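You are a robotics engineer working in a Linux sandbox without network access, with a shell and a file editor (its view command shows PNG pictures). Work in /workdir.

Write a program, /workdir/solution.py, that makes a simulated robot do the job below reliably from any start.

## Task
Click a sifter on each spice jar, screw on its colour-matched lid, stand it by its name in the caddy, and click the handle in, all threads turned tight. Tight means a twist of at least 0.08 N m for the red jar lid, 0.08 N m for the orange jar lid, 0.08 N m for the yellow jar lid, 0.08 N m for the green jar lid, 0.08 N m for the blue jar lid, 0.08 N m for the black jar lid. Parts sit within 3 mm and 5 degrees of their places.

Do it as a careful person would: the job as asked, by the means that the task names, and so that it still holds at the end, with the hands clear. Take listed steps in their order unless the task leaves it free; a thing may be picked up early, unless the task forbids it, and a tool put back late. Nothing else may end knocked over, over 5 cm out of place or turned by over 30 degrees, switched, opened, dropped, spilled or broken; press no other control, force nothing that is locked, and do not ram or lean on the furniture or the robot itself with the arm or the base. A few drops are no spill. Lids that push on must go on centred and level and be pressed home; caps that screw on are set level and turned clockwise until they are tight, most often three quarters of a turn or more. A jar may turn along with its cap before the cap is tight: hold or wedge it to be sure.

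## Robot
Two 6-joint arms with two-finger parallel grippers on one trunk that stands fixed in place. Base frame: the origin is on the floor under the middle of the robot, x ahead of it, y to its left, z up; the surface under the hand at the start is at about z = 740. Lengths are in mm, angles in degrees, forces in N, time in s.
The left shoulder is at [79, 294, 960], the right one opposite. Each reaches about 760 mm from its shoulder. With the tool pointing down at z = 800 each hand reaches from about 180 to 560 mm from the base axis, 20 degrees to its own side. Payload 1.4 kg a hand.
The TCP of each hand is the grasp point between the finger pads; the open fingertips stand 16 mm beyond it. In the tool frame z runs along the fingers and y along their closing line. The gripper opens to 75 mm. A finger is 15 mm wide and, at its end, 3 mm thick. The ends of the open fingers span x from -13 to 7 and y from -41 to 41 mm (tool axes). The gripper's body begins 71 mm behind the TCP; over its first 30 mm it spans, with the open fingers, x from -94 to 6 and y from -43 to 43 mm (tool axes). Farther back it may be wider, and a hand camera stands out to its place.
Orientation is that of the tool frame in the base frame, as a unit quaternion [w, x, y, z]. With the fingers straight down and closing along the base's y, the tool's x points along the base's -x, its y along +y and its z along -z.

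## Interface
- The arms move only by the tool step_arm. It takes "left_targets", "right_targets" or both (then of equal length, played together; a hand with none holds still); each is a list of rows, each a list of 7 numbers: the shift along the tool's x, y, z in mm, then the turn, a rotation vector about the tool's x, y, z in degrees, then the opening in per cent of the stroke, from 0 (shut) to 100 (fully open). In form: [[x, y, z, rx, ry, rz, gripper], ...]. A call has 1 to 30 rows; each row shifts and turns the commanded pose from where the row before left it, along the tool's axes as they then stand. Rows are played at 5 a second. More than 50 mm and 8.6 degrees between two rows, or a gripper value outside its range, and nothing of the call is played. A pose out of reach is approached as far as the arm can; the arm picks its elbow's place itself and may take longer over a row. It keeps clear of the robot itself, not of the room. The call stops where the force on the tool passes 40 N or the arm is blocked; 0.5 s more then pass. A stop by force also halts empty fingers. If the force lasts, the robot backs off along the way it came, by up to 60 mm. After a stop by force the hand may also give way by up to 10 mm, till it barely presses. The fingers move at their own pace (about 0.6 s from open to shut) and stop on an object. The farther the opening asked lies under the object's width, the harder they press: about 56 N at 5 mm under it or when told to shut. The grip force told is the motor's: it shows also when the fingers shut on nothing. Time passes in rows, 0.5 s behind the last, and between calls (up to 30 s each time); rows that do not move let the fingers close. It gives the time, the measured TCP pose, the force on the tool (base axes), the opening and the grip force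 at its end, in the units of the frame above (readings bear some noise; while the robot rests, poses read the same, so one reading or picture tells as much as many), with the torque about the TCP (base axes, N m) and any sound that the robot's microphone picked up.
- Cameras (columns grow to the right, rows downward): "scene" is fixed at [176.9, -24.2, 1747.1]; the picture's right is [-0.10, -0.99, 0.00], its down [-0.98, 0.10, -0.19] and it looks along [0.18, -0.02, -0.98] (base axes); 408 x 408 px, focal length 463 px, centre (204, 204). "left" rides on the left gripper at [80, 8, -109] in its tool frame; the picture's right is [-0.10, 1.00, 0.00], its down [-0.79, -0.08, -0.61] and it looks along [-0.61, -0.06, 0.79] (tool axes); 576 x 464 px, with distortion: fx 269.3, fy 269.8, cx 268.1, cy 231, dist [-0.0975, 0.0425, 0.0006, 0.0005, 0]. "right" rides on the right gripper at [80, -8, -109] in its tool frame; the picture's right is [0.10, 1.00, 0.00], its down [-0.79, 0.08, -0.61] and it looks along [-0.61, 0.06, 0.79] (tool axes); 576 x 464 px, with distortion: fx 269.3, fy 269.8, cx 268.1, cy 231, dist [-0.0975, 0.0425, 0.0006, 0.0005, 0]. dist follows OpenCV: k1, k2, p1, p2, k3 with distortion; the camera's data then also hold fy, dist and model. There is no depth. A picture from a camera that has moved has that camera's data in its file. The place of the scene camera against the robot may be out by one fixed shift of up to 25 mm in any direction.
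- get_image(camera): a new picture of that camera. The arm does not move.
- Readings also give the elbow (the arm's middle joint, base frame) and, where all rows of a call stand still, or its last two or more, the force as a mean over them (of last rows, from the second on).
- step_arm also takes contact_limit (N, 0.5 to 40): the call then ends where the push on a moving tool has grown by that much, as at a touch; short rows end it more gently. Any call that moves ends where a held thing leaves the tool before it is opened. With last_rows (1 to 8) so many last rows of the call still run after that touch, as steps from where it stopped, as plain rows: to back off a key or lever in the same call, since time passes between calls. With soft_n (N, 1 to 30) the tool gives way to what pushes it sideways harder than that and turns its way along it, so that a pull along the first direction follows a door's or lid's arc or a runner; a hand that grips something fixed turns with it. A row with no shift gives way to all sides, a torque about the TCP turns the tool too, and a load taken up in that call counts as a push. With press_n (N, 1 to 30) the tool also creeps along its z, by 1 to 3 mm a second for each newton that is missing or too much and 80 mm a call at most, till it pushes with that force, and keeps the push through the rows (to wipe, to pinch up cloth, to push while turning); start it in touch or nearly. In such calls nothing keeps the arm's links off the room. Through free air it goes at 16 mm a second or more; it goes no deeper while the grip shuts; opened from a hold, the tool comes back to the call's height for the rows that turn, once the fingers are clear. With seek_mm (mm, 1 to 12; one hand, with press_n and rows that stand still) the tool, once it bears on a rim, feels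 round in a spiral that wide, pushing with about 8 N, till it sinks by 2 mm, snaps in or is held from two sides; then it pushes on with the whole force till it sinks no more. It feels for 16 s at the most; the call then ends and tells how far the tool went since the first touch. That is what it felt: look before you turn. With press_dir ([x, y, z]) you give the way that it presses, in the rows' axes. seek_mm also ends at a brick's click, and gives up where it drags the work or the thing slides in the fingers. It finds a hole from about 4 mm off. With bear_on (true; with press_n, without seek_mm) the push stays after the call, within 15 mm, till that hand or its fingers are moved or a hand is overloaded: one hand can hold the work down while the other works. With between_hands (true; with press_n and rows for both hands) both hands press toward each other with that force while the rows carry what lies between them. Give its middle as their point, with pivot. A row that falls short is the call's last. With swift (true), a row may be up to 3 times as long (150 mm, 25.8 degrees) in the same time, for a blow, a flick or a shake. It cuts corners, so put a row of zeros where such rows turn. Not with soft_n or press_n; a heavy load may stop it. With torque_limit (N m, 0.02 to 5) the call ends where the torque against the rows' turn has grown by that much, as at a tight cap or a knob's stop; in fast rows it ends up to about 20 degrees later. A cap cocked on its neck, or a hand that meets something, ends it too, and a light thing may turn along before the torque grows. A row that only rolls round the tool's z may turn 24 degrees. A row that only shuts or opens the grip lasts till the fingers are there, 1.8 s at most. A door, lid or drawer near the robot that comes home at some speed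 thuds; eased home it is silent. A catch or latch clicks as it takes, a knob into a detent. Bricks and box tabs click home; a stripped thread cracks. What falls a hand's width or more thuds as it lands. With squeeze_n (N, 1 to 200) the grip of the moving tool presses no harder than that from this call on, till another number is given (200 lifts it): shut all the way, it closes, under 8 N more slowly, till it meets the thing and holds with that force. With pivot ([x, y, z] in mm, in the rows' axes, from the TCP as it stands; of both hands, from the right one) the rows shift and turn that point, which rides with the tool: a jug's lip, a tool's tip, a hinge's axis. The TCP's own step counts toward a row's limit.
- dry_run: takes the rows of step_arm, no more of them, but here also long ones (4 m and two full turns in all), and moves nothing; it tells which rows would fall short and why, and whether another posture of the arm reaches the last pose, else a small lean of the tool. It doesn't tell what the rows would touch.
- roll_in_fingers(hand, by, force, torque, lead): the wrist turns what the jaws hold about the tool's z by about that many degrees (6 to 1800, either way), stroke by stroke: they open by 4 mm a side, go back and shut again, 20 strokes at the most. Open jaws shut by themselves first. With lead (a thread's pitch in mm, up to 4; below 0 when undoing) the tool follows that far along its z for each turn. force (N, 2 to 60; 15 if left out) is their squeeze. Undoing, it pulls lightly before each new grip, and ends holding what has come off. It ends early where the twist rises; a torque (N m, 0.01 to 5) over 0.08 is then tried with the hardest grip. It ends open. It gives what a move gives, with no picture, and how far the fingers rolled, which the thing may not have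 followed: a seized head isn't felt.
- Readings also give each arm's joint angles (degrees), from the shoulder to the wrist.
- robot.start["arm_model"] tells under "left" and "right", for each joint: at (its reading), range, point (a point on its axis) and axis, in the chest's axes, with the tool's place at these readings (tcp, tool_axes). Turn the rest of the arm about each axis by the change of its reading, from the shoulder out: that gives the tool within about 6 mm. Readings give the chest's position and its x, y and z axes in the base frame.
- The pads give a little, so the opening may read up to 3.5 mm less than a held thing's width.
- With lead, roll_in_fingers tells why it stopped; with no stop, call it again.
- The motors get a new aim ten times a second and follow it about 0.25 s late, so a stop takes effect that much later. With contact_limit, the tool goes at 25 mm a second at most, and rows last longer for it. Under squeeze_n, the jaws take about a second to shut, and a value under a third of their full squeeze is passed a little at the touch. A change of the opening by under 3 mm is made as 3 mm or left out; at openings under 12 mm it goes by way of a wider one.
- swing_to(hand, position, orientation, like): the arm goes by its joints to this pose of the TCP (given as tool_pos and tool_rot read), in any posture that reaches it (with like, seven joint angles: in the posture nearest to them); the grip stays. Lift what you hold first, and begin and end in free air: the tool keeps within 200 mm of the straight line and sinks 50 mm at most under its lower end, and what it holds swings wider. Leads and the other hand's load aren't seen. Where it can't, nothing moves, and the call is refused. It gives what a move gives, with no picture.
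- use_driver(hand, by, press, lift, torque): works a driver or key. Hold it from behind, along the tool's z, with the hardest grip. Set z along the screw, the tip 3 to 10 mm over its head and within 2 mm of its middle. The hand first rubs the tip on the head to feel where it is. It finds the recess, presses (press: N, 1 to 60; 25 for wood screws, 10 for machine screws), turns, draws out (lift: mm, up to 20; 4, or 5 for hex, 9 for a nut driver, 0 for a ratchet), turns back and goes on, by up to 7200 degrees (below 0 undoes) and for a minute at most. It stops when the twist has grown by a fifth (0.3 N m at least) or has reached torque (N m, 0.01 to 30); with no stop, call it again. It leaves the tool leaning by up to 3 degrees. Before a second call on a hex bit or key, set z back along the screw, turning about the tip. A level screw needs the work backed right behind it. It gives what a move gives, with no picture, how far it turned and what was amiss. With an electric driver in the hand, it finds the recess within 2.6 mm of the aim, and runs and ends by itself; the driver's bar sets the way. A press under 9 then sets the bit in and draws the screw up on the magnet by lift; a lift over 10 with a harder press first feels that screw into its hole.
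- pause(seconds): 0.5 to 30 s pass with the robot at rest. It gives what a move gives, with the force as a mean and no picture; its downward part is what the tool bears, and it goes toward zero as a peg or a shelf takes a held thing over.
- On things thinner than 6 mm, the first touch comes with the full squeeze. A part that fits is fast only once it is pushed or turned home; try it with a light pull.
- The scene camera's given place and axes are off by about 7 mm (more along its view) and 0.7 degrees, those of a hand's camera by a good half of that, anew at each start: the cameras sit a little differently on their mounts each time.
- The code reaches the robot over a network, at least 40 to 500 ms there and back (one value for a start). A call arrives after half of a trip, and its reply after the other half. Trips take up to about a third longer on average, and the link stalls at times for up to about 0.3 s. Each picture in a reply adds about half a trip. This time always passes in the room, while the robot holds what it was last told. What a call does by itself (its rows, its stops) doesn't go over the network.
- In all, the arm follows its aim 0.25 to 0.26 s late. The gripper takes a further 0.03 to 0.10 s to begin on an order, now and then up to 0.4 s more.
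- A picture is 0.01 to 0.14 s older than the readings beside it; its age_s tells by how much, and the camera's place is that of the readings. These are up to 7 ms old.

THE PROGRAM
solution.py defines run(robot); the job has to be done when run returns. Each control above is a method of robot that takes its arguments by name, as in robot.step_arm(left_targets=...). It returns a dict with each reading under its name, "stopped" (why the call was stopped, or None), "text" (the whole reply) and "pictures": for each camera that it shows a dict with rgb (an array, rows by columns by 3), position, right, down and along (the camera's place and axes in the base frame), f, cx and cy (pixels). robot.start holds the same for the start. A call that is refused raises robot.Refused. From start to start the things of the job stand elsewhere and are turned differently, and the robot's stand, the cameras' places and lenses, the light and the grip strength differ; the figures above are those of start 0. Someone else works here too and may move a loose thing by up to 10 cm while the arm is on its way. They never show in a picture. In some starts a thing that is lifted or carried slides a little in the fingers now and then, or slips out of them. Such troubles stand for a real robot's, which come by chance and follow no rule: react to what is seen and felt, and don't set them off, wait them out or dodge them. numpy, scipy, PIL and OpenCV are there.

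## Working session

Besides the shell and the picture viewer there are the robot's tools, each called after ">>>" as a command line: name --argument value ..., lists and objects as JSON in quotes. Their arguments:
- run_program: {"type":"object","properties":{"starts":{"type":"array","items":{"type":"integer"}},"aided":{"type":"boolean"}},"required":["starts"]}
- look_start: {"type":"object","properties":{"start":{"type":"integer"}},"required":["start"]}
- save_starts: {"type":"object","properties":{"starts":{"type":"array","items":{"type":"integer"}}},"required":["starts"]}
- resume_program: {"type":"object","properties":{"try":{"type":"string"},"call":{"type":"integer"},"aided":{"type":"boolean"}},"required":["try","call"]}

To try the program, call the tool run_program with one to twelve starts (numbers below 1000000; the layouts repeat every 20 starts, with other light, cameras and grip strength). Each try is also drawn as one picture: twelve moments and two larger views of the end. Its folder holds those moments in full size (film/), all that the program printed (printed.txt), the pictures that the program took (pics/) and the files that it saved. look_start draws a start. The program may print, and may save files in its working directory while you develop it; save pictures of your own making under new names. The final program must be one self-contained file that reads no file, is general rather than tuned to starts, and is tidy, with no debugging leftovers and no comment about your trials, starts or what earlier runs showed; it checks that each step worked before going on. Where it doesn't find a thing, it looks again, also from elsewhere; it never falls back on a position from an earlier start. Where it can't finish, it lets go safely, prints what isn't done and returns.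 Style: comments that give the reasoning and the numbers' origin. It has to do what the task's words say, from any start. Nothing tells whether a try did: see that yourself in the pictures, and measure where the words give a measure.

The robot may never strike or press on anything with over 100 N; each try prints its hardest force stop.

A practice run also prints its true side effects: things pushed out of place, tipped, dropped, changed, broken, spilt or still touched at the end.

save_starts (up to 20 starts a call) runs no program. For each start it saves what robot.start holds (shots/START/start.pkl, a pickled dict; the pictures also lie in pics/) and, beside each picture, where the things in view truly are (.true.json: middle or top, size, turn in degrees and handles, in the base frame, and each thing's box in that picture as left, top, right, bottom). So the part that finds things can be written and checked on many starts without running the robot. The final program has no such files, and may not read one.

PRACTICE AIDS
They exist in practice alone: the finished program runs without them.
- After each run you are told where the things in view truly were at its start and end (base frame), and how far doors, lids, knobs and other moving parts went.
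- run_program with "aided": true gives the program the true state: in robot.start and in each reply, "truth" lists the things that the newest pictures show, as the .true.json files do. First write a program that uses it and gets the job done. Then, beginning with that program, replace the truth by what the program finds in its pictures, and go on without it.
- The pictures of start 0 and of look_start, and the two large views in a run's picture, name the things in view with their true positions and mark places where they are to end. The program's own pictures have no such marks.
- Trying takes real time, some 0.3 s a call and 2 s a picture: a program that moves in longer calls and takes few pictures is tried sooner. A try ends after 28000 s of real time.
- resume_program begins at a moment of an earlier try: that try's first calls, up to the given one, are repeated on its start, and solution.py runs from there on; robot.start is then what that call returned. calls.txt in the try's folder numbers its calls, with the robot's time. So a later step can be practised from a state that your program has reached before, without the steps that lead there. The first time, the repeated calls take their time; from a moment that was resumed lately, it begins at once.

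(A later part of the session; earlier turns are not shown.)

```bash
cd /workdir && cat src/g_plan.py
```

```text
# --------------------------------------------------------------------------
# Planning: which arm holds a thing how, and by which way it goes
# --------------------------------------------------------------------------

PITCHES = (0, 10, 20, 28, 35, 40, 45, 50, -12)      # forward for reach, back to lift the camera over the plate
# For a fallen jar, pitches go by its axis. At these, the hand clears the table both when the jar lies
# and when it stands; at the others it can only be laid elsewhere.
RIGHTING = (50, 55, 60, -40, -45, -50)
LAYING = (75, 90, 110, 130, -70, -90, -110, -130)
SLACK = 3.5                             # degrees kept from any joint's limit when planning
SPARE = 15.0                            # the fingers open this much wider than what they take
TURN_OPENING = 62.0
CROSSING = TABLE + CAPPED_H + 25        # hand and load travel over the jars, in case one has been moved
NOWHERE = np.array([5000.0, 0.0, TABLE])

Attempt = collections.namedtuple("Attempt", "kind arm pose")


def width_of(thing):
    return 2 * {"sifter": SIFTER_R, "lid": LID_R, "jar": LID_R, "handle": GRIP_R}[thing.kind]


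def bite_height(thing, pitch):
    if thing.kind == "sifter":
        # As deep as the fingertips' lower corner allows, with 1.4 mm left over the table.
        return 1.4 + 8.1 * np.cos(np.radians(pitch)) + 5.4 * abs(np.sin(np.radians(pitch)))
    if thing.kind == "lid":
        return 13.0 + max(pitch, 0) / 25
    return CAPPED_H - 10 if thing.fast else 48.0       # an open jar by its body, above its weight


def headroom(thing, pitch=0):
    """How far the hand has to rise to be well clear of a thing that it has let go."""
    return 32 + (LID_R if thing.fallen else height_of(thing) - bite_height(thing, pitch))


def grasp(thing, base, heading, pitch):
    """The tool's pose that holds a round thing whose underside is at base."""
    grip = pointing(UP * bite_height(thing, pitch), heading, pitch) @ frame(-BITE)
    return shifted(frame(turn=thing.pose()[:3, :3]) @ FALLEN @ grip if thing.fallen else grip, base)


def comfort(arm, pose, hull, obstacles, robot_parts=None):
    """How good a pose is to work in, with 35 mm of straight lift from it; None if it won't do.
    For a hard push, give the robot's parts: the controller keeps even the aim clear of them."""
    free = min(arm.slack_at(pose), arm.slack_at(raised(pose, 35)))
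    clear = obstacles.clearance(pose, hull) if free >= SLACK else -1
    if clear < 0 or robot_parts and robot_parts.distances(carry(arm.pushing_aim(pose, 30), hull)).min() < 5:
        return None
    return min(free, 14) / 14 + min(clear, 10) / 6 - abs(arm.chain.polar(pose)[3]) / 250


def headings(arm, base):
    return bearing(base - arm.chain.foot) + np.arange(-110, 111, 10)


def headings_from_above(pitch):
    """Round a fallen jar's axis; more than 16 degrees off, the lower finger would meet the table."""
    return 180 * (pitch < 0) + np.arange(-16, 17, 8)


class Planner(Room):
    def holds(self, thing, base, grips=None, onto=None):
        """For each grip (arm, pitch) that can hold the thing at base, or press it onto a jar there: its merit
        and best heading. A round thing may be taken at one heading and set down at another, but at one pitch."""
        obstacles, robot_parts = self.obstacles(thing, onto), onto and self.obstacles(*self.things)
        hull, found = hand_points(width_of(thing) + SPARE), {}
        pitches = RIGHTING + LAYING if thing.fallen else PITCHES
        for arm, pitch in itertools.product(self.arms, pitches) if grips is None else grips:
            if apart(base, arm.chain.foot) > 540 + 4 * abs(pitch):
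                continue
            options = []
            for heading in headings_from_above(pitch) if thing.fallen else headings(arm, base):
                pose = grasp(thing, base, heading, pitch)
                merit = comfort(arm, pose, hull, obstacles, robot_parts)
                if merit is not None:
                    options.append((merit - abs(pitch) / 90 - self.mishaps(thing, arm, pose), heading))
            if options:
                found[arm, pitch] = max(options)
        return found

    def mishaps(self, thing, arm, pose):
        """What has gone wrong in a pose speaks against it, and against those within 40 mm and degrees."""
        return sum(0.7 for failed in self.failed if (failed.kind, failed.arm) == (thing.kind, arm)
                   and np.linalg.norm(twist(failed.pose, pose)) < 40)

    def turning_range(self, arm, jar, base):
        """The widest run of headings through which the upright hand can turn a lid on this jar.
        Where this arm's work has failed three times, the jar had better go elsewhere."""
        if sum(failed.arm is arm and apart(failed.pose, base) < 30 for failed in self.failed) >= 3:
            return None
        lid, hull = self.lid_of(jar), hand_points(TURN_OPENING)
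        obstacles, robot_parts = self.obstacles(jar), self.obstacles(*self.things)
        best, run = [], []
        for heading in headings(arm, base)[1:-1]:
            pose = grasp(lid, base + UP * (CAPPED_H - LID_H), heading, 0)
            run = run + [heading] if comfort(arm, pose, hull, obstacles, robot_parts) is not None else []
            best = max(best, run, key=len)
        return (best[0], best[-1]) if len(best) > 12 else None

    def spots(self, thing, gap):
        """Free places for a thing, every 12 mm, and how far each is from the nearest other thing."""
        places = GRID[::4, ::4][self.bare[::4, ::4]]
        gaps = np.min([gap_to(t, places) for t in self.known if t is not thing and t.holder is None], 0)
        gaps -= width_of(thing) / 2
        return np.c_[places, np.full(len(places), TABLE)][gaps > gap], gaps[gaps > gap]

    @contextlib.contextmanager
    def supposing(self, thing, place, yaw=None):
        """Plan as if a thing stood at place, or, with a yaw, lay there."""
        before = thing.rough, thing.holder, thing.fallen
        thing.rough = nudged(frame(place, [0, 0, yaw or 0]), -self.belief.mean[thing.index])
        thing.holder, thing.fallen = None, yaw is not None
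        yield
        thing.rough, thing.holder, thing.fallen = before

    def loose(self):
        return [t for t in self.known if t.holder is None and not t.fallen and t.kind in ("sifter", "lid", "jar")]

    def ease(self, thing, grips):
        """How well a thing can be taken where it stands; a jar's lid also needs room to be turned."""
        merit = max([-1.5] + [merit for merit, _ in self.holds(thing, thing.at, grips).values()])
        if thing.kind == "jar":
            return merit / 3 + 3 * (thing.fast or self.turnable(thing))
        return merit

    def turnable(self, jar):
        return any(self.turning_range(arm, jar, jar.at) for arm in self.arms)

    def best_spot(self, thing, gap, liking, judge):
        """The free place that judge rates best and that least hinders the work on its neighbours,
        out of the likeliest hundred that lie apart."""
        unhindered = {}

        def hindrance(place):
            total = 0.0
            for other in self.loose():
                # The hand stands out 115 mm from what it holds.
                if other is not thing and apart(other.at, place) < 115 + 2 * LID_R:
                    if other not in unhindered:
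                        with self.supposing(thing, NOWHERE):
                            grips = foremost(self.holds(other, other.at))
                            unhindered[other] = grips, self.ease(other, grips)
                    with self.supposing(thing, place):
                        total += unhindered[other][1] - self.ease(other, unhindered[other][0])
            return total

        places, gaps = self.spots(thing, gap)
        likings = np.minimum(gaps, 50) / 40 + liking(places)
        tried, found, harmless = [], [], 0
        for i in np.argsort(-likings):
            if harmless == 5 or len(tried) == 100:
                break
            if all(apart(places[i], other) > 25 for other in tried):
                tried.append(places[i])
                merit = judge(places[i])
                if merit is not None:
                    harm = hindrance(places[i])
                    found.append((merit + likings[i] - 2 * harm, i))
                    harmless += harm < 0.7
        return places[max(found)[1]] if found else None

    def halfway(self, thing, here, there):
        """A place to which a thing can be taken with a grip of here, to go on with one of there."""
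        def judge(place):
            middle = self.holds(thing, place, dict.fromkeys(foremost(here) + foremost(there)))
            legs = shared(here, middle), shared(middle, there)
            return None if None in legs else legs[0][0] + legs[1][0]

        def liking(places):
            beyond = [np.min([np.maximum(distances(places, arm.chain.foot) - 400 - 4 * pitch, 0)
                              for arm, pitch in foremost(grips)], 0) for grips in (here, there)]
            return -sum(beyond) / 60 - np.maximum(290 - places[:, 0], 0) / 60 - distances(places, thing.at) / 800

        return self.best_spot(thing, 12, liking, judge) if here and there else None

    def bench(self, jar, here):
        """A place to which a jar can be taken and at which a lid can be turned on it, best by the
        arm that can also fetch that lid."""
        lid = self.lid_of(jar)
        fetchers = [arm for arm, _ in self.holds(lid, lid.at, [(arm, 0) for arm in self.arms])]
        others = [other for other in self.jars if other is not jar and other in self.known]

        def judge(place):
            ranges = {arm: self.turning_range(arm, jar, place) for arm in self.arms}
            merits = [(span[1] - span[0]) / 100 + (arm in fetchers) for arm, span in ranges.items() if span]
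            leg = merits and shared(here, self.holds(jar, place, list(here)))
            return leg[0] + max(merits) if leg else None

        def liking(places):
            beyond = {arm: np.maximum(distances(places, arm.chain.foot) - 410, 0) / 25 for arm in self.arms}
            crowding = sum(np.maximum(95 - distances(places, other.at), 0) for other in others) / 15
            return (np.max([(arm in fetchers) / 2 - beyond[arm] for arm in self.arms], 0) - crowding
                    - np.maximum(265 - places[:, 0], 0) / 25 - distances(places, jar.at) / 500)

        return self.best_spot(jar, 22, liking, judge) if here else None

    def bed(self, jar, here):
        """How to lay a fallen jar so that it can be stood up: the grip, and the tool's pose at the new place."""
        def best_lie(place):
            options = []
            for yaw in range(0, 360, 30):
                with self.supposing(jar, place, yaw):
                    leg = shared(here, self.holds(jar, place, foremost(here)))
                    onward = leg and self.holds(jar, place, itertools.product(self.arms, RIGHTING))
                    if onward:
                        merit, arm, pitch, taking, laying = leg
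                        options.append((merit + max(onward.values())[0] + len(onward) / 6,
                                        arm, pitch, taking, grasp(jar, place, laying, pitch)))
            return max(options, key=lambda option: option[0], default=[None])

        def liking(places):
            return -distances(places, jar.at) / 400 - np.abs(places[:, 0] - 380) / 150

        place = self.best_spot(jar, 40, liking, lambda place: best_lie(place)[0]) if here else None
        return None if place is None else best_lie(place)[1:]

    def handle_grasps(self, arm):
        """Ways for this arm to take the handle where it is and hold it in the caddy, either way round:
        merit, the tool's pose in the handle's frame, and the handle's in the caddy's. The bar is round,
        so the fingers may come from any side as long as they close across it."""
        handle, found = self.handle, []
        hull, obstacles, source = hand_points(width_of(handle) + 2 * SPARE), self.obstacles(handle), handle.pose()
        seats = [frame(UP * HANDLE_FLOOR, [0, 0, turn]) for turn in (0, 180)]
        if handle.holder is self.caddy:
            seats = [handle.rough]
        for azimuth, tilt, sign in itertools.product(range(0, 360, 8), range(0, 61, 6), (1, -1)):
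            fingers = level(azimuth, np.sin(np.radians(tilt))) - UP * np.cos(np.radians(tilt))
            across = sign * np.cross([1, 0, 0], fingers) / np.hypot(*fingers[1:])
            grip = frame(UP * GRIP_Z, np.c_[np.cross(across, fingers), across, fingers]) @ frame(-BITE)
            taking = comfort(arm, source @ grip, hull, obstacles)
            for seat in seats if taking is not None else ():
                pose = self.caddy.pose() @ seat @ grip
                setting = comfort(arm, pose, hull, obstacles)
                if setting is None or handle.holder is self.stand and arm.slack_at(raised(pose, CAPPED_H + 15)) < SLACK:
                    continue
                # The camera should have both legs' ends well in its picture, and the soft wrist
                # should bear little of the push (its lever in m).
                ends = carry(inverse(grip @ arm.camera_mount), [[-LEG_X, 0, 0], [LEG_X, 0, 0]])
                outside = np.maximum(np.abs(ends[:, :2] / ends[:, 2:]) - [0.8, 0.7], 0).max()
                lever = np.abs(arm.chain.torques(arm.chain.solve(pose), UP, self.caddy.at)[3:]).max()
                merit = (taking + setting - tilt / 100 - 4 * outside * (handle.holder is self.stand) - 20 * lever
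                         - self.mishaps(handle, arm, source @ grip) - self.mishaps(handle, arm, pose))
                found.append((merit, grip, seat))
        return found

    def viewpoints(self, place):
        """Poses, from three sides, in which a hand's camera has a place in view ahead of the fingers."""
        obstacles = self.obstacles()
        arms = sorted(self.arms, key=lambda arm: apart(place, arm.chain.foot))
        for aside in (0, 60, -60):
            for arm, pitch in itertools.product(arms, (0, 15, 30, 45)):
                heading = bearing(place[:2] - arm.chain.foot[:2]) + aside
                pose = self.lookout(arm, pointing([*place[:2], TABLE + 40], heading, pitch) @ frame(UP * -150))
                if arm.slack_at(pose) >= SLACK and obstacles.clearance(pose, hull_of(arm)) > 10:
                    yield arm, pose
                    break

    def lookout(self, arm, pose):
        """The pose drawn back along the fingers till all is over the jars' height, and moved out till the
        plate hides nothing below it; the pose itself if that takes under 20 mm or can't be done."""
        hull, obstacles = hull_of(arm), self.obstacles()
        back = max(CROSSING + 5 - carry(pose, hull)[:, 2].min(), 0) / -pose[2, 2]
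        view, below = pose @ frame(UP * -back), np.array([pose[0, 3] - 20, pose[1, 3], TABLE])
        while behind_plate((view @ arm.camera_mount)[:3, 3], below) and view[0, 3] < 290:
            view = shifted(view, [10, 0, 0])
        for rise in range(0, 100, 20) if np.linalg.norm(twist(pose, view)) > 20 else ():
            higher = arm.reachable(raised(view, rise))
            if higher is not None and obstacles.clearance(higher, hull) > 7:
                return higher
        return pose

    def route(self, arm, goal):
        """Poses to goal: up, across and down; lower than CROSSING only where the arm can't go so high."""
        start, hull, obstacles = arm.pose(), hull_of(arm), self.obstacles()
        ends = np.array([arm.chain.polar(start), arm.chain.polar(goal)])

        def leg(first, last):
            way = twist(arm.chain.unpolar(first), arm.chain.unpolar(last))
            rows = max(np.linalg.norm(way[:3]) / (28 if arm.held else 36),
                       np.abs(last - first + [0, 0, 0, last[1] - first[1], 0, 0])[[1, 3, 4, 5]].max() / 6.5)
            return [arm.reachable(arm.chain.unpolar(first + (last - first) * share))
                    for share in eased(rows)] if rows > 0.05 else []

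        lowest = CROSSING - min((hull @ pose[2, :3]).min() for pose in (start, goal))
        for height in [*np.arange(lowest, 1070, 20), *np.arange(lowest - 20, TABLE, -20)]:
            tops = ends.copy()
            tops[:, 2] = np.maximum(tops[:, 2], height)
            across = leg(*tops)
            if all(pose is not None and obstacles.clearance(pose, hull) > 7 for pose in across):
                poses = leg(ends[0], tops[0]) + across + leg(tops[1], ends[1])
                if all(pose is not None for pose in poses):
                    return poses
        raise Setback(f"no clear way for the {arm.hand} arm")


def foremost(grips):
    """The two best grips of each arm."""
    ranked = sorted(grips, key=lambda grip: -grips[grip][0])
    return [grip for hand in SIDE for grip in [g for g in ranked if g[0].hand == hand][:2]]


def shared(here, there):
    """The best grip that serves at both places: merit, arm, pitch and the two headings."""
    options = [(here[grip][0] + there[grip][0], *grip, here[grip][1], there[grip][1])
               for grip in here if grip in there]
    return max(options, key=lambda option: option[0], default=None)
```

```bash
cd /workdir && cat src/c_arm.py; cat sh.py; cat trial.py; cat lg.sh sb.sh
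```

```text
# --------------------------------------------------------------------------
# An arm: where its hand truly is, and how to get it somewhere
# --------------------------------------------------------------------------

class Setback(Exception):
    """A step did not work; the caller looks again and tries anew."""


STROKE = 75.0
BITE = np.array([-1.0, 0.0, 8.0])       # the point of the pads that a thing's axis runs through
PLAY = np.array([0.07, 0.04, 0.04, 0.06, 0.08, 0.08])       # degrees left unexplained, per joint
# The joints give like springs (degrees per N m): 80 N m/rad in the arm, 10 in the wrist.
GIVE = np.degrees(1 / np.array([80.0, 80.0, 80.0, 10.0, 10.0, 10.0]))
FRICTION = np.array([0.24, 0.70, 0.50, 0.35, 0.37, 0.40])   # degrees a joint rests short of its aim
STICKING = np.array([0.08, 0.1, 0.08, 0.12, 0.2, 0.2])      # and how much that scatters


def eased(rows):
    """Shares of a way for each row, slow at both ends."""
    count = int(np.ceil(1.3 * rows)) + 1
    return (1 - np.cos(np.pi * np.arange(1, count + 1) / count)) / 2


class Arm:
    """The readings come from the motors. The true pose follows from them through a shifted,
    tilted foot, a zero error in each joint, sag under gravity and the gears' backlash."""

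    def __init__(self, robot, hand, belief):
        self.robot, self.hand, self.belief = robot, hand, belief
        self.chain = Chain(hand)
        self.foot = belief.add([8, 6, 4, 0.6, 0.8, 0.01], [0, 0, 0, 0, -0.8, 0])
        self.zero = belief.add([0.5, 0.5, 0.5, 2.2, 2.2, 2.2])
        self.sag = belief.add([0, 0.02, 0.02, 0.08, 0.15, 0.15], [0, 0.04, 0.025, 0.26, 0.2, 0.2])
        self.backlash = belief.add([0.06] * 6, 0.13)
        self.play = belief.add(PLAY)
        self.index = np.r_[self.foot, self.zero, self.sag, self.backlash, self.play]
        self.mount = belief.add([3.5] * 3 + [0.25] * 3)
        side = SIDE[hand]
        right, along = np.array([-0.0975 * side, 0.9952, 0]), np.array([-0.609, -0.0597 * side, 0.7909])
        self.camera_mount = given_pose({"position": [80, 8 * side, -109.4], "right": right,
                                        "down": np.cross(along, right), "along": along})
        self.reading_bias = np.zeros(3)
        self.lift = 0.0                 # N upward, on a load; below zero while it presses down
        self.lift_point = np.zeros(3)   # where, in the tool frame
        self.trailing = np.zeros(6)     # -1 to 1: where each link lies in its backlash
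        self.q = self.chain.solve(self.read_pose(robot.start))
        self.note(robot.start)
        self.note_picture(robot.start["pictures"][hand])
        self.aim, self.aim_is_sure = self.chain.tool(self.q), True
        self.friction, self.droop, self.limits = FRICTION, np.zeros(6), JOINT_RANGE.copy()
        self.opening = 100.0
        self.held, self.held_width = None, 0.0
        self.fumbles = 0                # how often it has failed to put its load back
        self.parked = False
        self.heard = ""
        self.fingers = Thing(belief, "fingers")
        self.fingers.put(np.eye(4), np.zeros(6), self)
        self.finger_sightings = 0

    # ---- where it is

    def read_pose(self, reply):
        w, x, y, z = reply[self.hand + "_tool_rot"]
        sine = np.linalg.norm([x, y, z])
        turn = np.degrees(2 * np.arctan2(sine, w)) * np.array([x, y, z]) / max(sine, 1e-9)
        return frame(np.array(reply[self.hand + "_tool_pos"]) - self.reading_bias, turn)

    def set_angles(self, q):
        if q is not None:
            moved = np.abs(q - self.q)
            self.trailing = np.clip(self.trailing - (q - self.q) * (moved > 0.1) / 0.15, -1, 1)
            self.belief.fade(self.play, np.exp(-moved / 2 - moved.max() / 40), PLAY)
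            self.q = q
        self.load = self.chain.gravity(self.q) - self.effort(self.q)

    def effort(self, q):
        """The joint torques that the lift takes."""
        if not self.lift:
            return np.zeros(6)
        return self.chain.torques(q, self.lift * UP, carry(self.chain.tool(q), self.lift_point))

    def note(self, reply):
        self.reply = reply
        self.width = reply[self.hand + "_grip_width"]
        self.force = np.array(reply.get(self.hand + "_mean force", reply[self.hand + "_ft_force"]))
        self.twist = reply[self.hand + "_torque"][2]
        self.set_angles(self.chain.solve(self.read_pose(reply)))

    def note_picture(self, picture):
        """A picture's camera data give the read pose with more digits than the readings do."""
        pose = given_pose(picture) @ inverse(self.camera_mount)
        error = np.clip(self.read_pose(self.reply)[:3, 3] - pose[:3, 3], -1, 1)
        self.reading_bias = self.reading_bias + error * (0.3 if self.reading_bias.any() else 1)
        self.set_angles(self.chain.solve(pose))

    def joint_error(self, values, load, trailing):
        weighed = np.tanh(load / 0.1)       # 0.1 N m of weight takes up the backlash
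        side = weighed + (1 - np.abs(weighed)) * trailing
        return values[self.zero] + values[self.sag] * load + values[self.backlash] * side + values[self.play]

    def footing(self, values):
        step = values[self.foot]
        return frame(self.chain.foot + step[:3], step[3:]) @ frame(-self.chain.foot)

    def pose(self, values=None):
        values = self.belief.mean if values is None else values
        q = self.q + self.joint_error(values, self.load, self.trailing)
        return self.footing(values) @ self.chain.tool(q)

    def camera_in_hand(self, values=None):
        values = self.belief.mean if values is None else values
        return nudged(self.camera_mount, values[self.mount])

    def camera(self, values=None):
        return self.pose(values) @ self.camera_in_hand(values)

    def angles_for(self, pose, trailing=0.0):
        """The readings at which the hand truly has this pose, or None."""
        values = self.belief.mean
        q = self.chain.solve(inverse(self.footing(values)) @ pose)
        if q is None:
            return None
        return q - self.joint_error(values, self.chain.gravity(q) - self.effort(q), trailing)

    def slack_at(self, pose):
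        values = self.belief.mean
        q = self.chain.solve(inverse(self.footing(values)) @ pose)
        return slack(None if q is None else q - values[self.zero], self.limits)

    def reachable(self, pose):
        """High up, the wrist can't point straight down far out: the pose tipped outward as needed."""
        across = level(bearing(pose[:3, 3] - self.chain.foot) - 90)
        for tip in np.arange(0, 25, 1.5):
            tipped = nudged(pose, np.r_[0, 0, 0, across * tip])
            if self.slack_at(tipped) >= 2.5:
                return tipped
        return None

    # ---- moving

    def send(self, aims, rest=0, **options):
        """Play aims (joint readings) as rows. Rows are steps, so the aim is kept track of here,
        rounded as the controller rounds them; else the two would drift apart by millimetres."""
        rows, pose = [], self.aim
        for aim in aims:
            for point in line(pose, self.chain.tool(aim), 49, 8.5):
                step = inverse(pose) @ point
                shift, turn = step[:3, 3].round(1), rotvec(step[:3, :3]).round(2)
                rows.append([*shift.tolist(), *turn.tolist(), self.opening])
                pose = pose @ frame(shift, turn)
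        rows += [[0.0] * 6 + [self.opening]] * rest
        for first in range(0, len(rows), 30):
            reply = self.robot.step_arm(**{self.hand + "_targets": rows[first:first + 30]}, **options)
            self.note(reply)
            self.heard += str(reply.get("heard", ""))
            self.aim_is_sure &= "out of reach" not in reply["text"]
            if reply["stopped"]:
                self.fix_aim()
                raise Setback(f"the {self.hand} arm {reply['stopped'].split(';')[0]}")
        self.aim = pose

    def fix_aim(self):
        """After a stop or a pose out of reach, the aim is known only roughly; a swing to where
        the hand is sets it anew."""
        position, orientation, like = (self.reply[self.hand + name] for name in
                                       ("_tool_pos", "_tool_rot", "_joint angles"))
        self.aim, self.aim_is_sure = self.read_pose(self.reply), False
        with contextlib.suppress(self.robot.Refused):
            self.note(self.robot.swing_to(hand=self.hand, position=position, orientation=orientation, like=like))
            self.aim_is_sure = True

    def angles_along(self, poses):
        path, last, trailing = [], self.q, self.trailing
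        for pose in poses:
            q = self.angles_for(pose, trailing)
            if slack(q, self.limits) < 0.5:
                raise Setback(f"out of the {self.hand} arm's reach")
            trailing = np.clip(trailing - (q - last) / 0.3, -1, 1)
            last = self.angles_for(pose, trailing)
            path.append(last)
        return path

    def follow(self, path, rest=0):
        """Run through joint angles, aiming ahead of each moving joint by its friction."""
        start, anchor, way, aims = self.q, self.q, np.zeros(6), []
        for q in path:
            moving = np.abs(q - anchor) > 0.08
            way = np.where(moving, np.sign(q - anchor), way)
            anchor = np.where(moving, q, anchor)
            aims.append(anchor + way * self.friction + self.droop + GIVE * self.effort(anchor))
        self.send(aims, rest)
        return way * (np.abs(self.q - start) > 0.5), self.q - anchor

    def glide(self, poses, rest=0):
        """Follow poses in free air, and learn a little from where the joints come to rest."""
        if not self.aim_is_sure:
            self.fix_aim()
        way, past = self.follow(self.angles_along(poses), rest)
        if poses and np.linalg.norm(self.miss(poses[-1], np.zeros(3))) > 20:
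            # A joint that stays degrees short near the end of its range has met a stop there.
            stopped = (past[:, None] * [1, -1] > 3) & (np.abs(self.limits - self.q[:, None]) < 18)
            self.limits = np.where(stopped, self.q[:, None] + [-2, 2], self.limits)
            raise Setback(f"the {self.hand} arm didn't get to where it was sent")
        past = np.clip(past, -0.5, 0.5) * (way != 0)
        self.friction = self.friction - 0.06 * way * past
        self.droop = self.droop - 0.06 * past

    def slide(self, goal, mm=20.0):
        """A straight move that starts and ends gently, at about mm a row."""
        start = self.pose()
        step = twist(start, goal)
        rows = max(np.linalg.norm(step[:3]) / mm, np.linalg.norm(step[3:]) / 5)
        self.glide([nudged(start, step * share) for share in eased(rows)])

    def steer(self, goal, point, mm=2.0, rest=0):
        """A short, exact move of a point of the hand. A joint that moves at all sticks and slips
        by a tenth of a degree or two, so only those move that gain more than this puts at risk."""
        wanted = self.angles_along([goal])[0] - self.q
        points, axes, _ = self.chain.joint_lines(self.q)
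        lever = np.radians(np.cross(axes, carry(self.chain.tool(self.q), point) - points))
        effect = np.hstack([lever * [1, 1, 0.5], axes * 0.7]).T     # a degree weighs 0.7 mm
        risk = (effect ** 2).sum(0) * STICKING ** 2
        options = []
        for moving in itertools.product((0, 1), repeat=6):
            step = np.linalg.lstsq(effect * moving, effect @ wanted, rcond=None)[0]
            options.append((np.sum((effect @ (wanted - step)) ** 2) + risk @ moving, step))
        step = min(options, key=lambda option: option[0])[1]
        count = int(np.linalg.norm(step @ lever) / mm) + 2
        self.follow([self.q + step * (i + 1) / count for i in range(count)], rest)

    def miss(self, goal, point):
        return carry(self.pose(), point) - carry(goal, point)

    def settle(self, goal, point, within, tries):
        """Correct the hand until this point of it is sideways within so many mm of its goal;
        returns what is left."""
        for tried in itertools.count():
            miss = self.miss(goal, point)
            if tried == tries or np.hypot(*miss[:2]) < within and abs(miss[2]) < 2 * within:
                return np.hypot(*miss[:2])
            self.steer(goal, point, rest=1)

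    def bear(self, poses, forces, point, rest=0):
        """Hold these poses while pushing down with these forces at a point of the hand.
        The aims lie beyond the poses by what each joint gives under its share of the force."""
        aims, last, self.lift_point = [], self.q, point
        for pose, force in zip(poses, forces):
            self.lift = -force
            q = self.angles_for(pose)
            if slack(q, self.limits) < 0.5:
                raise Setback(f"out of the {self.hand} arm's reach")
            aims.append(q + GIVE * self.effort(q) + self.droop + self.friction * np.clip((q - last) / 0.5, -1, 1))
            last = q
        self.send(aims, rest)

    def ease_off(self, pose):
        """Take a push back; else the hand would dive when the fingers open."""
        if self.lift < 0:
            self.bear([pose] * 4, -self.lift * np.array([0.65, 0.35, 0.1, 0]), self.lift_point)

    def pushing_aim(self, pose, force):
        """Where the aim lies while the hand pushes down with this force."""
        q = self.chain.solve(pose)
        return self.chain.tool(q + GIVE * self.chain.torques(q, -force * UP, pose[:3, 3]))

    def has_clicked(self):
        return "snap" in self.heard or "click" in self.heard

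    def take(self, thing, weight):
        self.held, self.held_width, self.lift = thing, self.width, weight
        self.lift_point = thing.local()[:3, 3] if thing else np.zeros(3)

    def still_holds(self):
        return self.width > self.held_width - 5

    def allow_slide(self, mm):
        """Between flat pads a load can slide and turn in their plane only; the handle's round bar can also roll."""
        held, is_handle = self.held, self.held.kind == "handle"
        self.belief.loosen(held.index, mm * np.array([0.7, 0.05, 0.7, 0.05, 0.05, 0.05]))
        held.may_turn([0, 1, 0], BITE, mm * (0.3 if is_handle else 1.0))
        held.may_turn(held.local()[:3, 0], BITE, mm * is_handle)

    def open_to(self, width):
        """Takes effect with the next rows."""
        self.opening = float(np.clip(100 * width / STROKE, 0, 100))

    def grip(self, width, **options):
        self.open_to(width)
        self.send([], rest=1, **options)
"""sh.py run:pic[:x0,y0,x1,y1] ... -> v/a.png (annotated pictures; coordinates in the 2x image)"""
from dev import *
ims=[]; cols=2; sc=1
for a in sys.argv[1:]:
    if a[0]=='c': cols=int(a[1:]); continue
    if a[0]=='s': sc=float(a[1:]); continue
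    p=a.split(':'); run=p[0] if '_' in p[0] else glob.glob(f'runs/{p[0]}_*')[0][5:]
    for k in p[1].split(','):
        raw=k[0]=='r'; k=int(k.lstrip('r'))
        im=cv2.resize(cv2.imread(pic_files(run)[k-1]),None,fx=2,fy=2,interpolation=cv2.INTER_CUBIC) if raw else cv2.imread(f'runs/{run}/ann/{k:03d}.jpg')
        if len(p)>2: x0,y0,x1,y1=map(int,p[2].split(',')); im=im[y0:y1,x0:x1]
        im=cv2.resize(im,None,fx=sc,fy=sc,interpolation=cv2.INTER_AREA if sc<1 else cv2.INTER_CUBIC)
        ims.append(cv2.putText(im.copy(),f'{run} {k}',(5,16),0,.5,(0,0,255),1))
sheet(ims,cols)
"""dev wrapper: logs, annotated pictures, state snapshots"""
import sys; sys.path.insert(0,'/workdir')
import dev, os, pickle, time, traceback, numpy as np, cv2
COL={'paprika':'red','cayenne':'orange','curry':'yellow','thyme':'green','garlic':'blue','pepper':'black'}
def build(src=None):
    S=dev.load(src); sys.modules['sol']=S; return S
class Stop(BaseException): pass
def instrument(S,R,out,pics=True,snap=True):
    def log(*a): print('[%d|%.0f]'%(R.n,R.clock),*a,file=out,flush=True)
    said=set()
    def pr(*a):
        log('PRINT',*a)
        if a not in said and (len(said)<8 or 'Setback' not in a[0]): print(*a); said.add(a)
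    S.print=pr
    S.log=log; depth=[0]
    def fmt(x):
        if isinstance(x,S.Arm): return x.hand[0].upper()
        if isinstance(x,(float,np.floating)): return '%.1f'%x
        if isinstance(x,np.ndarray): return str(np.round(x[:3,3] if x.ndim==2 else x,1))
        if isinstance(x,(tuple,list)): return '('+','.join(map(fmt,x))+')'
        return '' if callable(x) or isinstance(x,dict) else str(x)
    def wrap(cls,name,after=None,before=True):
        if not hasattr(cls,name): return
        f=getattr(cls,name)
        def g(s,*a,**k):
            if before: log(name,*map(fmt,a))
            r=f(s,*a,**k)
            if after: after(s,r,*a)
            return r
        setattr(cls,name,g)
    for n in 'pick set_down shift insert press_home click_sifter put_lid_on turn_lid tighten stand_in_well fit_handle put_back comb_table overview lay_anew lay_down lay_aside'.split(): wrap(S.Job,n)
    wrap(S.Job,'clasp',lambda s,r,a,t,*_:log('  clasped w=%.1f'%a.width,'local',fmt(t.local())),False)
    def settled(a,r,goal,point,*_): log('  settled',fmt(a.miss(goal,point)),'rot',fmt(S.twist(goal,a.pose())[3:]))
    wrap(S.Arm,'settle',settled,False)
    def bore(a,r,poses,forces,point,*_): log('  bear F=%.0f'%forces[-1],'miss',fmt(a.miss(poses[-1],point)),'z=%.1f'%(S.carry(a.pose(),point)[2]-740),'hd=%.0f'%S.attitude(a.pose())[0],'ft',fmt(a.force),'tq=%.3f'%a.twist,'w=%.1f'%a.width,a.reply.get('heard') or '')
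    wrap(S.Arm,'bear',bore,False)
    study=S.Room.study
    def st(s,survey):
        before={t:t.at.copy() for t in s.known}; held={a:(a.held,a.held.local()) for a in s.arms if a.held}; ap={a:a.pose() for a in s.arms}
        t0=time.process_time(); r=study(s,survey); R.k=R.pics
        if R.pre: before,held,ap=R.pre; R.pre=None
        a=next((a for a in s.arms if a.mount[0] in survey.camera_index),None)
        sup=[v for t,v in survey.support.items() if survey.visible[t]>.5]
        msg='  pic %d %s n=%d sup=%.2f'%(R.k,a.hand if a else 'scene',len(sup),np.median(sup) if sup else 0)
        if a: msg+=' dhand '+fmt(S.twist(ap[a],a.pose())[:3])
        for a,(h,l) in held.items(): msg+=' held %.2f d%s'%(survey.support.get(h,0),fmt(S.twist(l,h.local())))
        mv=['%s%s'%(t,fmt(t.at-before[t])) for t in s.known if t in before and t.holder is None and np.linalg.norm(t.at-before[t])>4]
        if mv and R.k>4: msg+=' MOVED '+';'.join(mv)
        new=[str(t) for t in s.known if t not in before]
        if new: msg+=' new %d'%len(new)
        fl=['%s %.2f@%.0f'%(t,survey.support.get(t,-1),S.bearing(t.pose()[:3,0])) for t in s.known if t.fallen]
        if fl: msg+=' FALLEN '+','.join(fl)
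        if s.missed: msg+=' MISSED '+','.join(map(str,s.missed))
        log(msg,'cpu %.1f'%(time.process_time()-t0))
        if pics: os.makedirs('ann',exist_ok=True); cv2.imwrite('ann/%03d.jpg'%R.k,dev.draw(S,survey),[cv2.IMWRITE_JPEG_QUALITY,85])
        return r
    S.Room.study=st; R.pre=None
    def pre(s): R.pre={t:t.at.copy() for t in s.known},{a:(a.held,a.held.local()) for a in s.arms if a.held},{a:a.pose() for a in s.arms}
    vo,lfa=S.Room.view_of,S.Room.look_from_above
    def view_of(s,a):
        if R.pre: log('  RETAKE')
        v=vo(s,a); pre(s); return v
    def above(s): pre(s); return lfa(s)
    S.Room.view_of=view_of; S.Room.look_from_above=above
    steer=S.Arm.steer
    def steered(a,goal,point,mm=2.0,rest=0):
        steer(a,goal,point,mm,rest)
        if mm==1.5: log('  sank',fmt(a.miss(goal,point)),'z=%.1f'%(S.carry(a.pose(),point)[2]-740))
    S.Arm.steer=steered
    sc=S.Room.sort_colours
    def sort(s):
        b=[t.colour for t in s.jars+s.all_lids]; sc(s)
        if b!=[t.colour for t in s.jars+s.all_lids]: log('RECOLOURED',[(c,str(t),dict(t.votes)) for c,t in zip(b,s.jars+s.all_lids) if c!=t.colour])
    S.Room.sort_colours=sort
    ns=S.Job.next_step
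    def nx(s):
        if snap:
            os.makedirs('state',exist_ok=True); rs=[(o,o.robot) for o in [s,*s.arms]]
            for o,_ in rs: o.robot=None
            pickle.dump(s,open('state/%d.pkl'%R.n,'wb'))
            for o,r in rs: o.robot=r
        t0=time.process_time(); r=ns(s); log('--- next (plan %.1fs)'%(time.process_time()-t0)); return r
    S.Job.next_step=nx
    return log
def run(robot,mode=None):
    open('src.py','w').write(dev.source())
    S=build(); R=dev.Recorder(robot); log=instrument(S,R,open('log.txt','w'))
    try:
        if mode: mode(S,R,int(os.getcwd().split('start')[-1].split('_')[0]))
        else: S.run(R)
    except Stop: log('STOP')
    except Exception: log(traceback.format_exc()); print(traceback.format_exc()[-400:])
    log('END')
def restore(S,R,run,n):
    j=pickle.load(open(f'/workdir/runs/{run}/state/{n}.pkl','rb'))
    for o in [j,*j.arms]: o.robot=R
    return j
#!/bin/bash
tail -n +${2:-1} /workdir/runs/$1/log.txt | sed 's/, \[740.0, 820.0\]//; s/\.0,/,/g; s/\.0\]/]/g; s/  */ /g' | cut -c1-${3:-220}
#!/bin/bash
# sb.sh run n [before] [after]
f=/workdir/runs/$1/log.txt; l=$(grep -n "PRINT" $f | sed -n "$2p" | cut -d: -f1); a=$((l-${3:-8})); b=$((l+${4:-2}))
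sed -n "${a},${b}p" $f | sed 's/\.0,/,/g; s/\.0\]/]/g; s/  */ /g; s/ cpu.*//; s/; the commanded pose.*//; s/(the readings.*//; s/PRINT Setback/SB/' | cut -c1-${5:-170}
```

```bash
cd /workdir && grep -n "PRINT" runs/024_start16/log.txt | cut -c1-200; ./sb.sh 024_start16 2 14 14; python sh.py c2 s0.7 024_start16:57,r57,70,r70
```

```text
147:[238|575] PRINT Setback: the yellow jar is gone from its place, and may be in the way
181:[300|708] PRINT Setback: the handle isn't to be seen in its place
186:[305|723] PRINT Setback: the handle isn't to be seen in its place
189:[307|728] PRINT handle False
[276|661] pic 67 left n=12 sup=0.97 dhand [-0.2 0.2 0. ] held 0.52 d[-0.2 0.1 0.3 -0. -0. 0. ]
[280|669] settled [-0.5 0.9 -0.9] rot [0.2 0.3 0. ]
[281|672] sank [ 1. -0.5 7.9] z=21.2
[283|674] pic 68 left n=12 sup=0.95 dhand [-0.1 -0.5 0.4] held 0.47 d[ 0.2 -0.4 -0.1 0.1 0.1 -0. ]
[285|679] settled [-0.5 0. 0.7] rot [-0. 0.2 0.2]
[286|682] sank [-0.2 -0.2 8.5] z=21.6
[288|684] pic 69 left n=12 sup=0.96 dhand [-0.2 -0.4 -0.3] held 0.49 d[-0.1 -0.2 -0.1 0.1 -0. -0. ]
[292|692] settled [-1. -0.5 0.1] rot [ 0.1 0.4 -0.2]
[293|696] sank [ 0.6 -0.4 3.3] z=16.3
[294|699] sank [-0.1 -0.2 -0. ] z=3.9
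[295|700] bear F=8 miss [-0.5 1.2 -0.7] z=3.3 hd=-105 ft [-1.5 1. 7.3] tq=-0.020 w=16.9 
[296|702] bear F=0 miss [-0.9 0.3 0.4] z=3.6 hd=-105 ft [-1.2 0.3 -1.2] tq=0.000 w=16.9 
[298|705] fit_handle L [ 2.5 0.8 143.1] [0. 0. 7.]
[300|708] pic 70 left n=12 sup=0.97 dhand [-0. 0.4 0.6]
[300|708] SB: the handle isn't to be seen in its place
[300|708] overview
[303|717] pic 71 scene n=21 sup=0.95
[303|717] fit_handle L [ -3.4 0.3 142.8] [0. 0. 7.]
[305|723] pic 72 left n=5 sup=0.86 dhand [-0.2 -0.6 0.2]
[305|723] SB: the handle isn't to be seen in its place
[305|723] overview
[307|728] pic 73 scene n=21 sup=0.95
[307|728] PRINT handle False
[307|728] END
```

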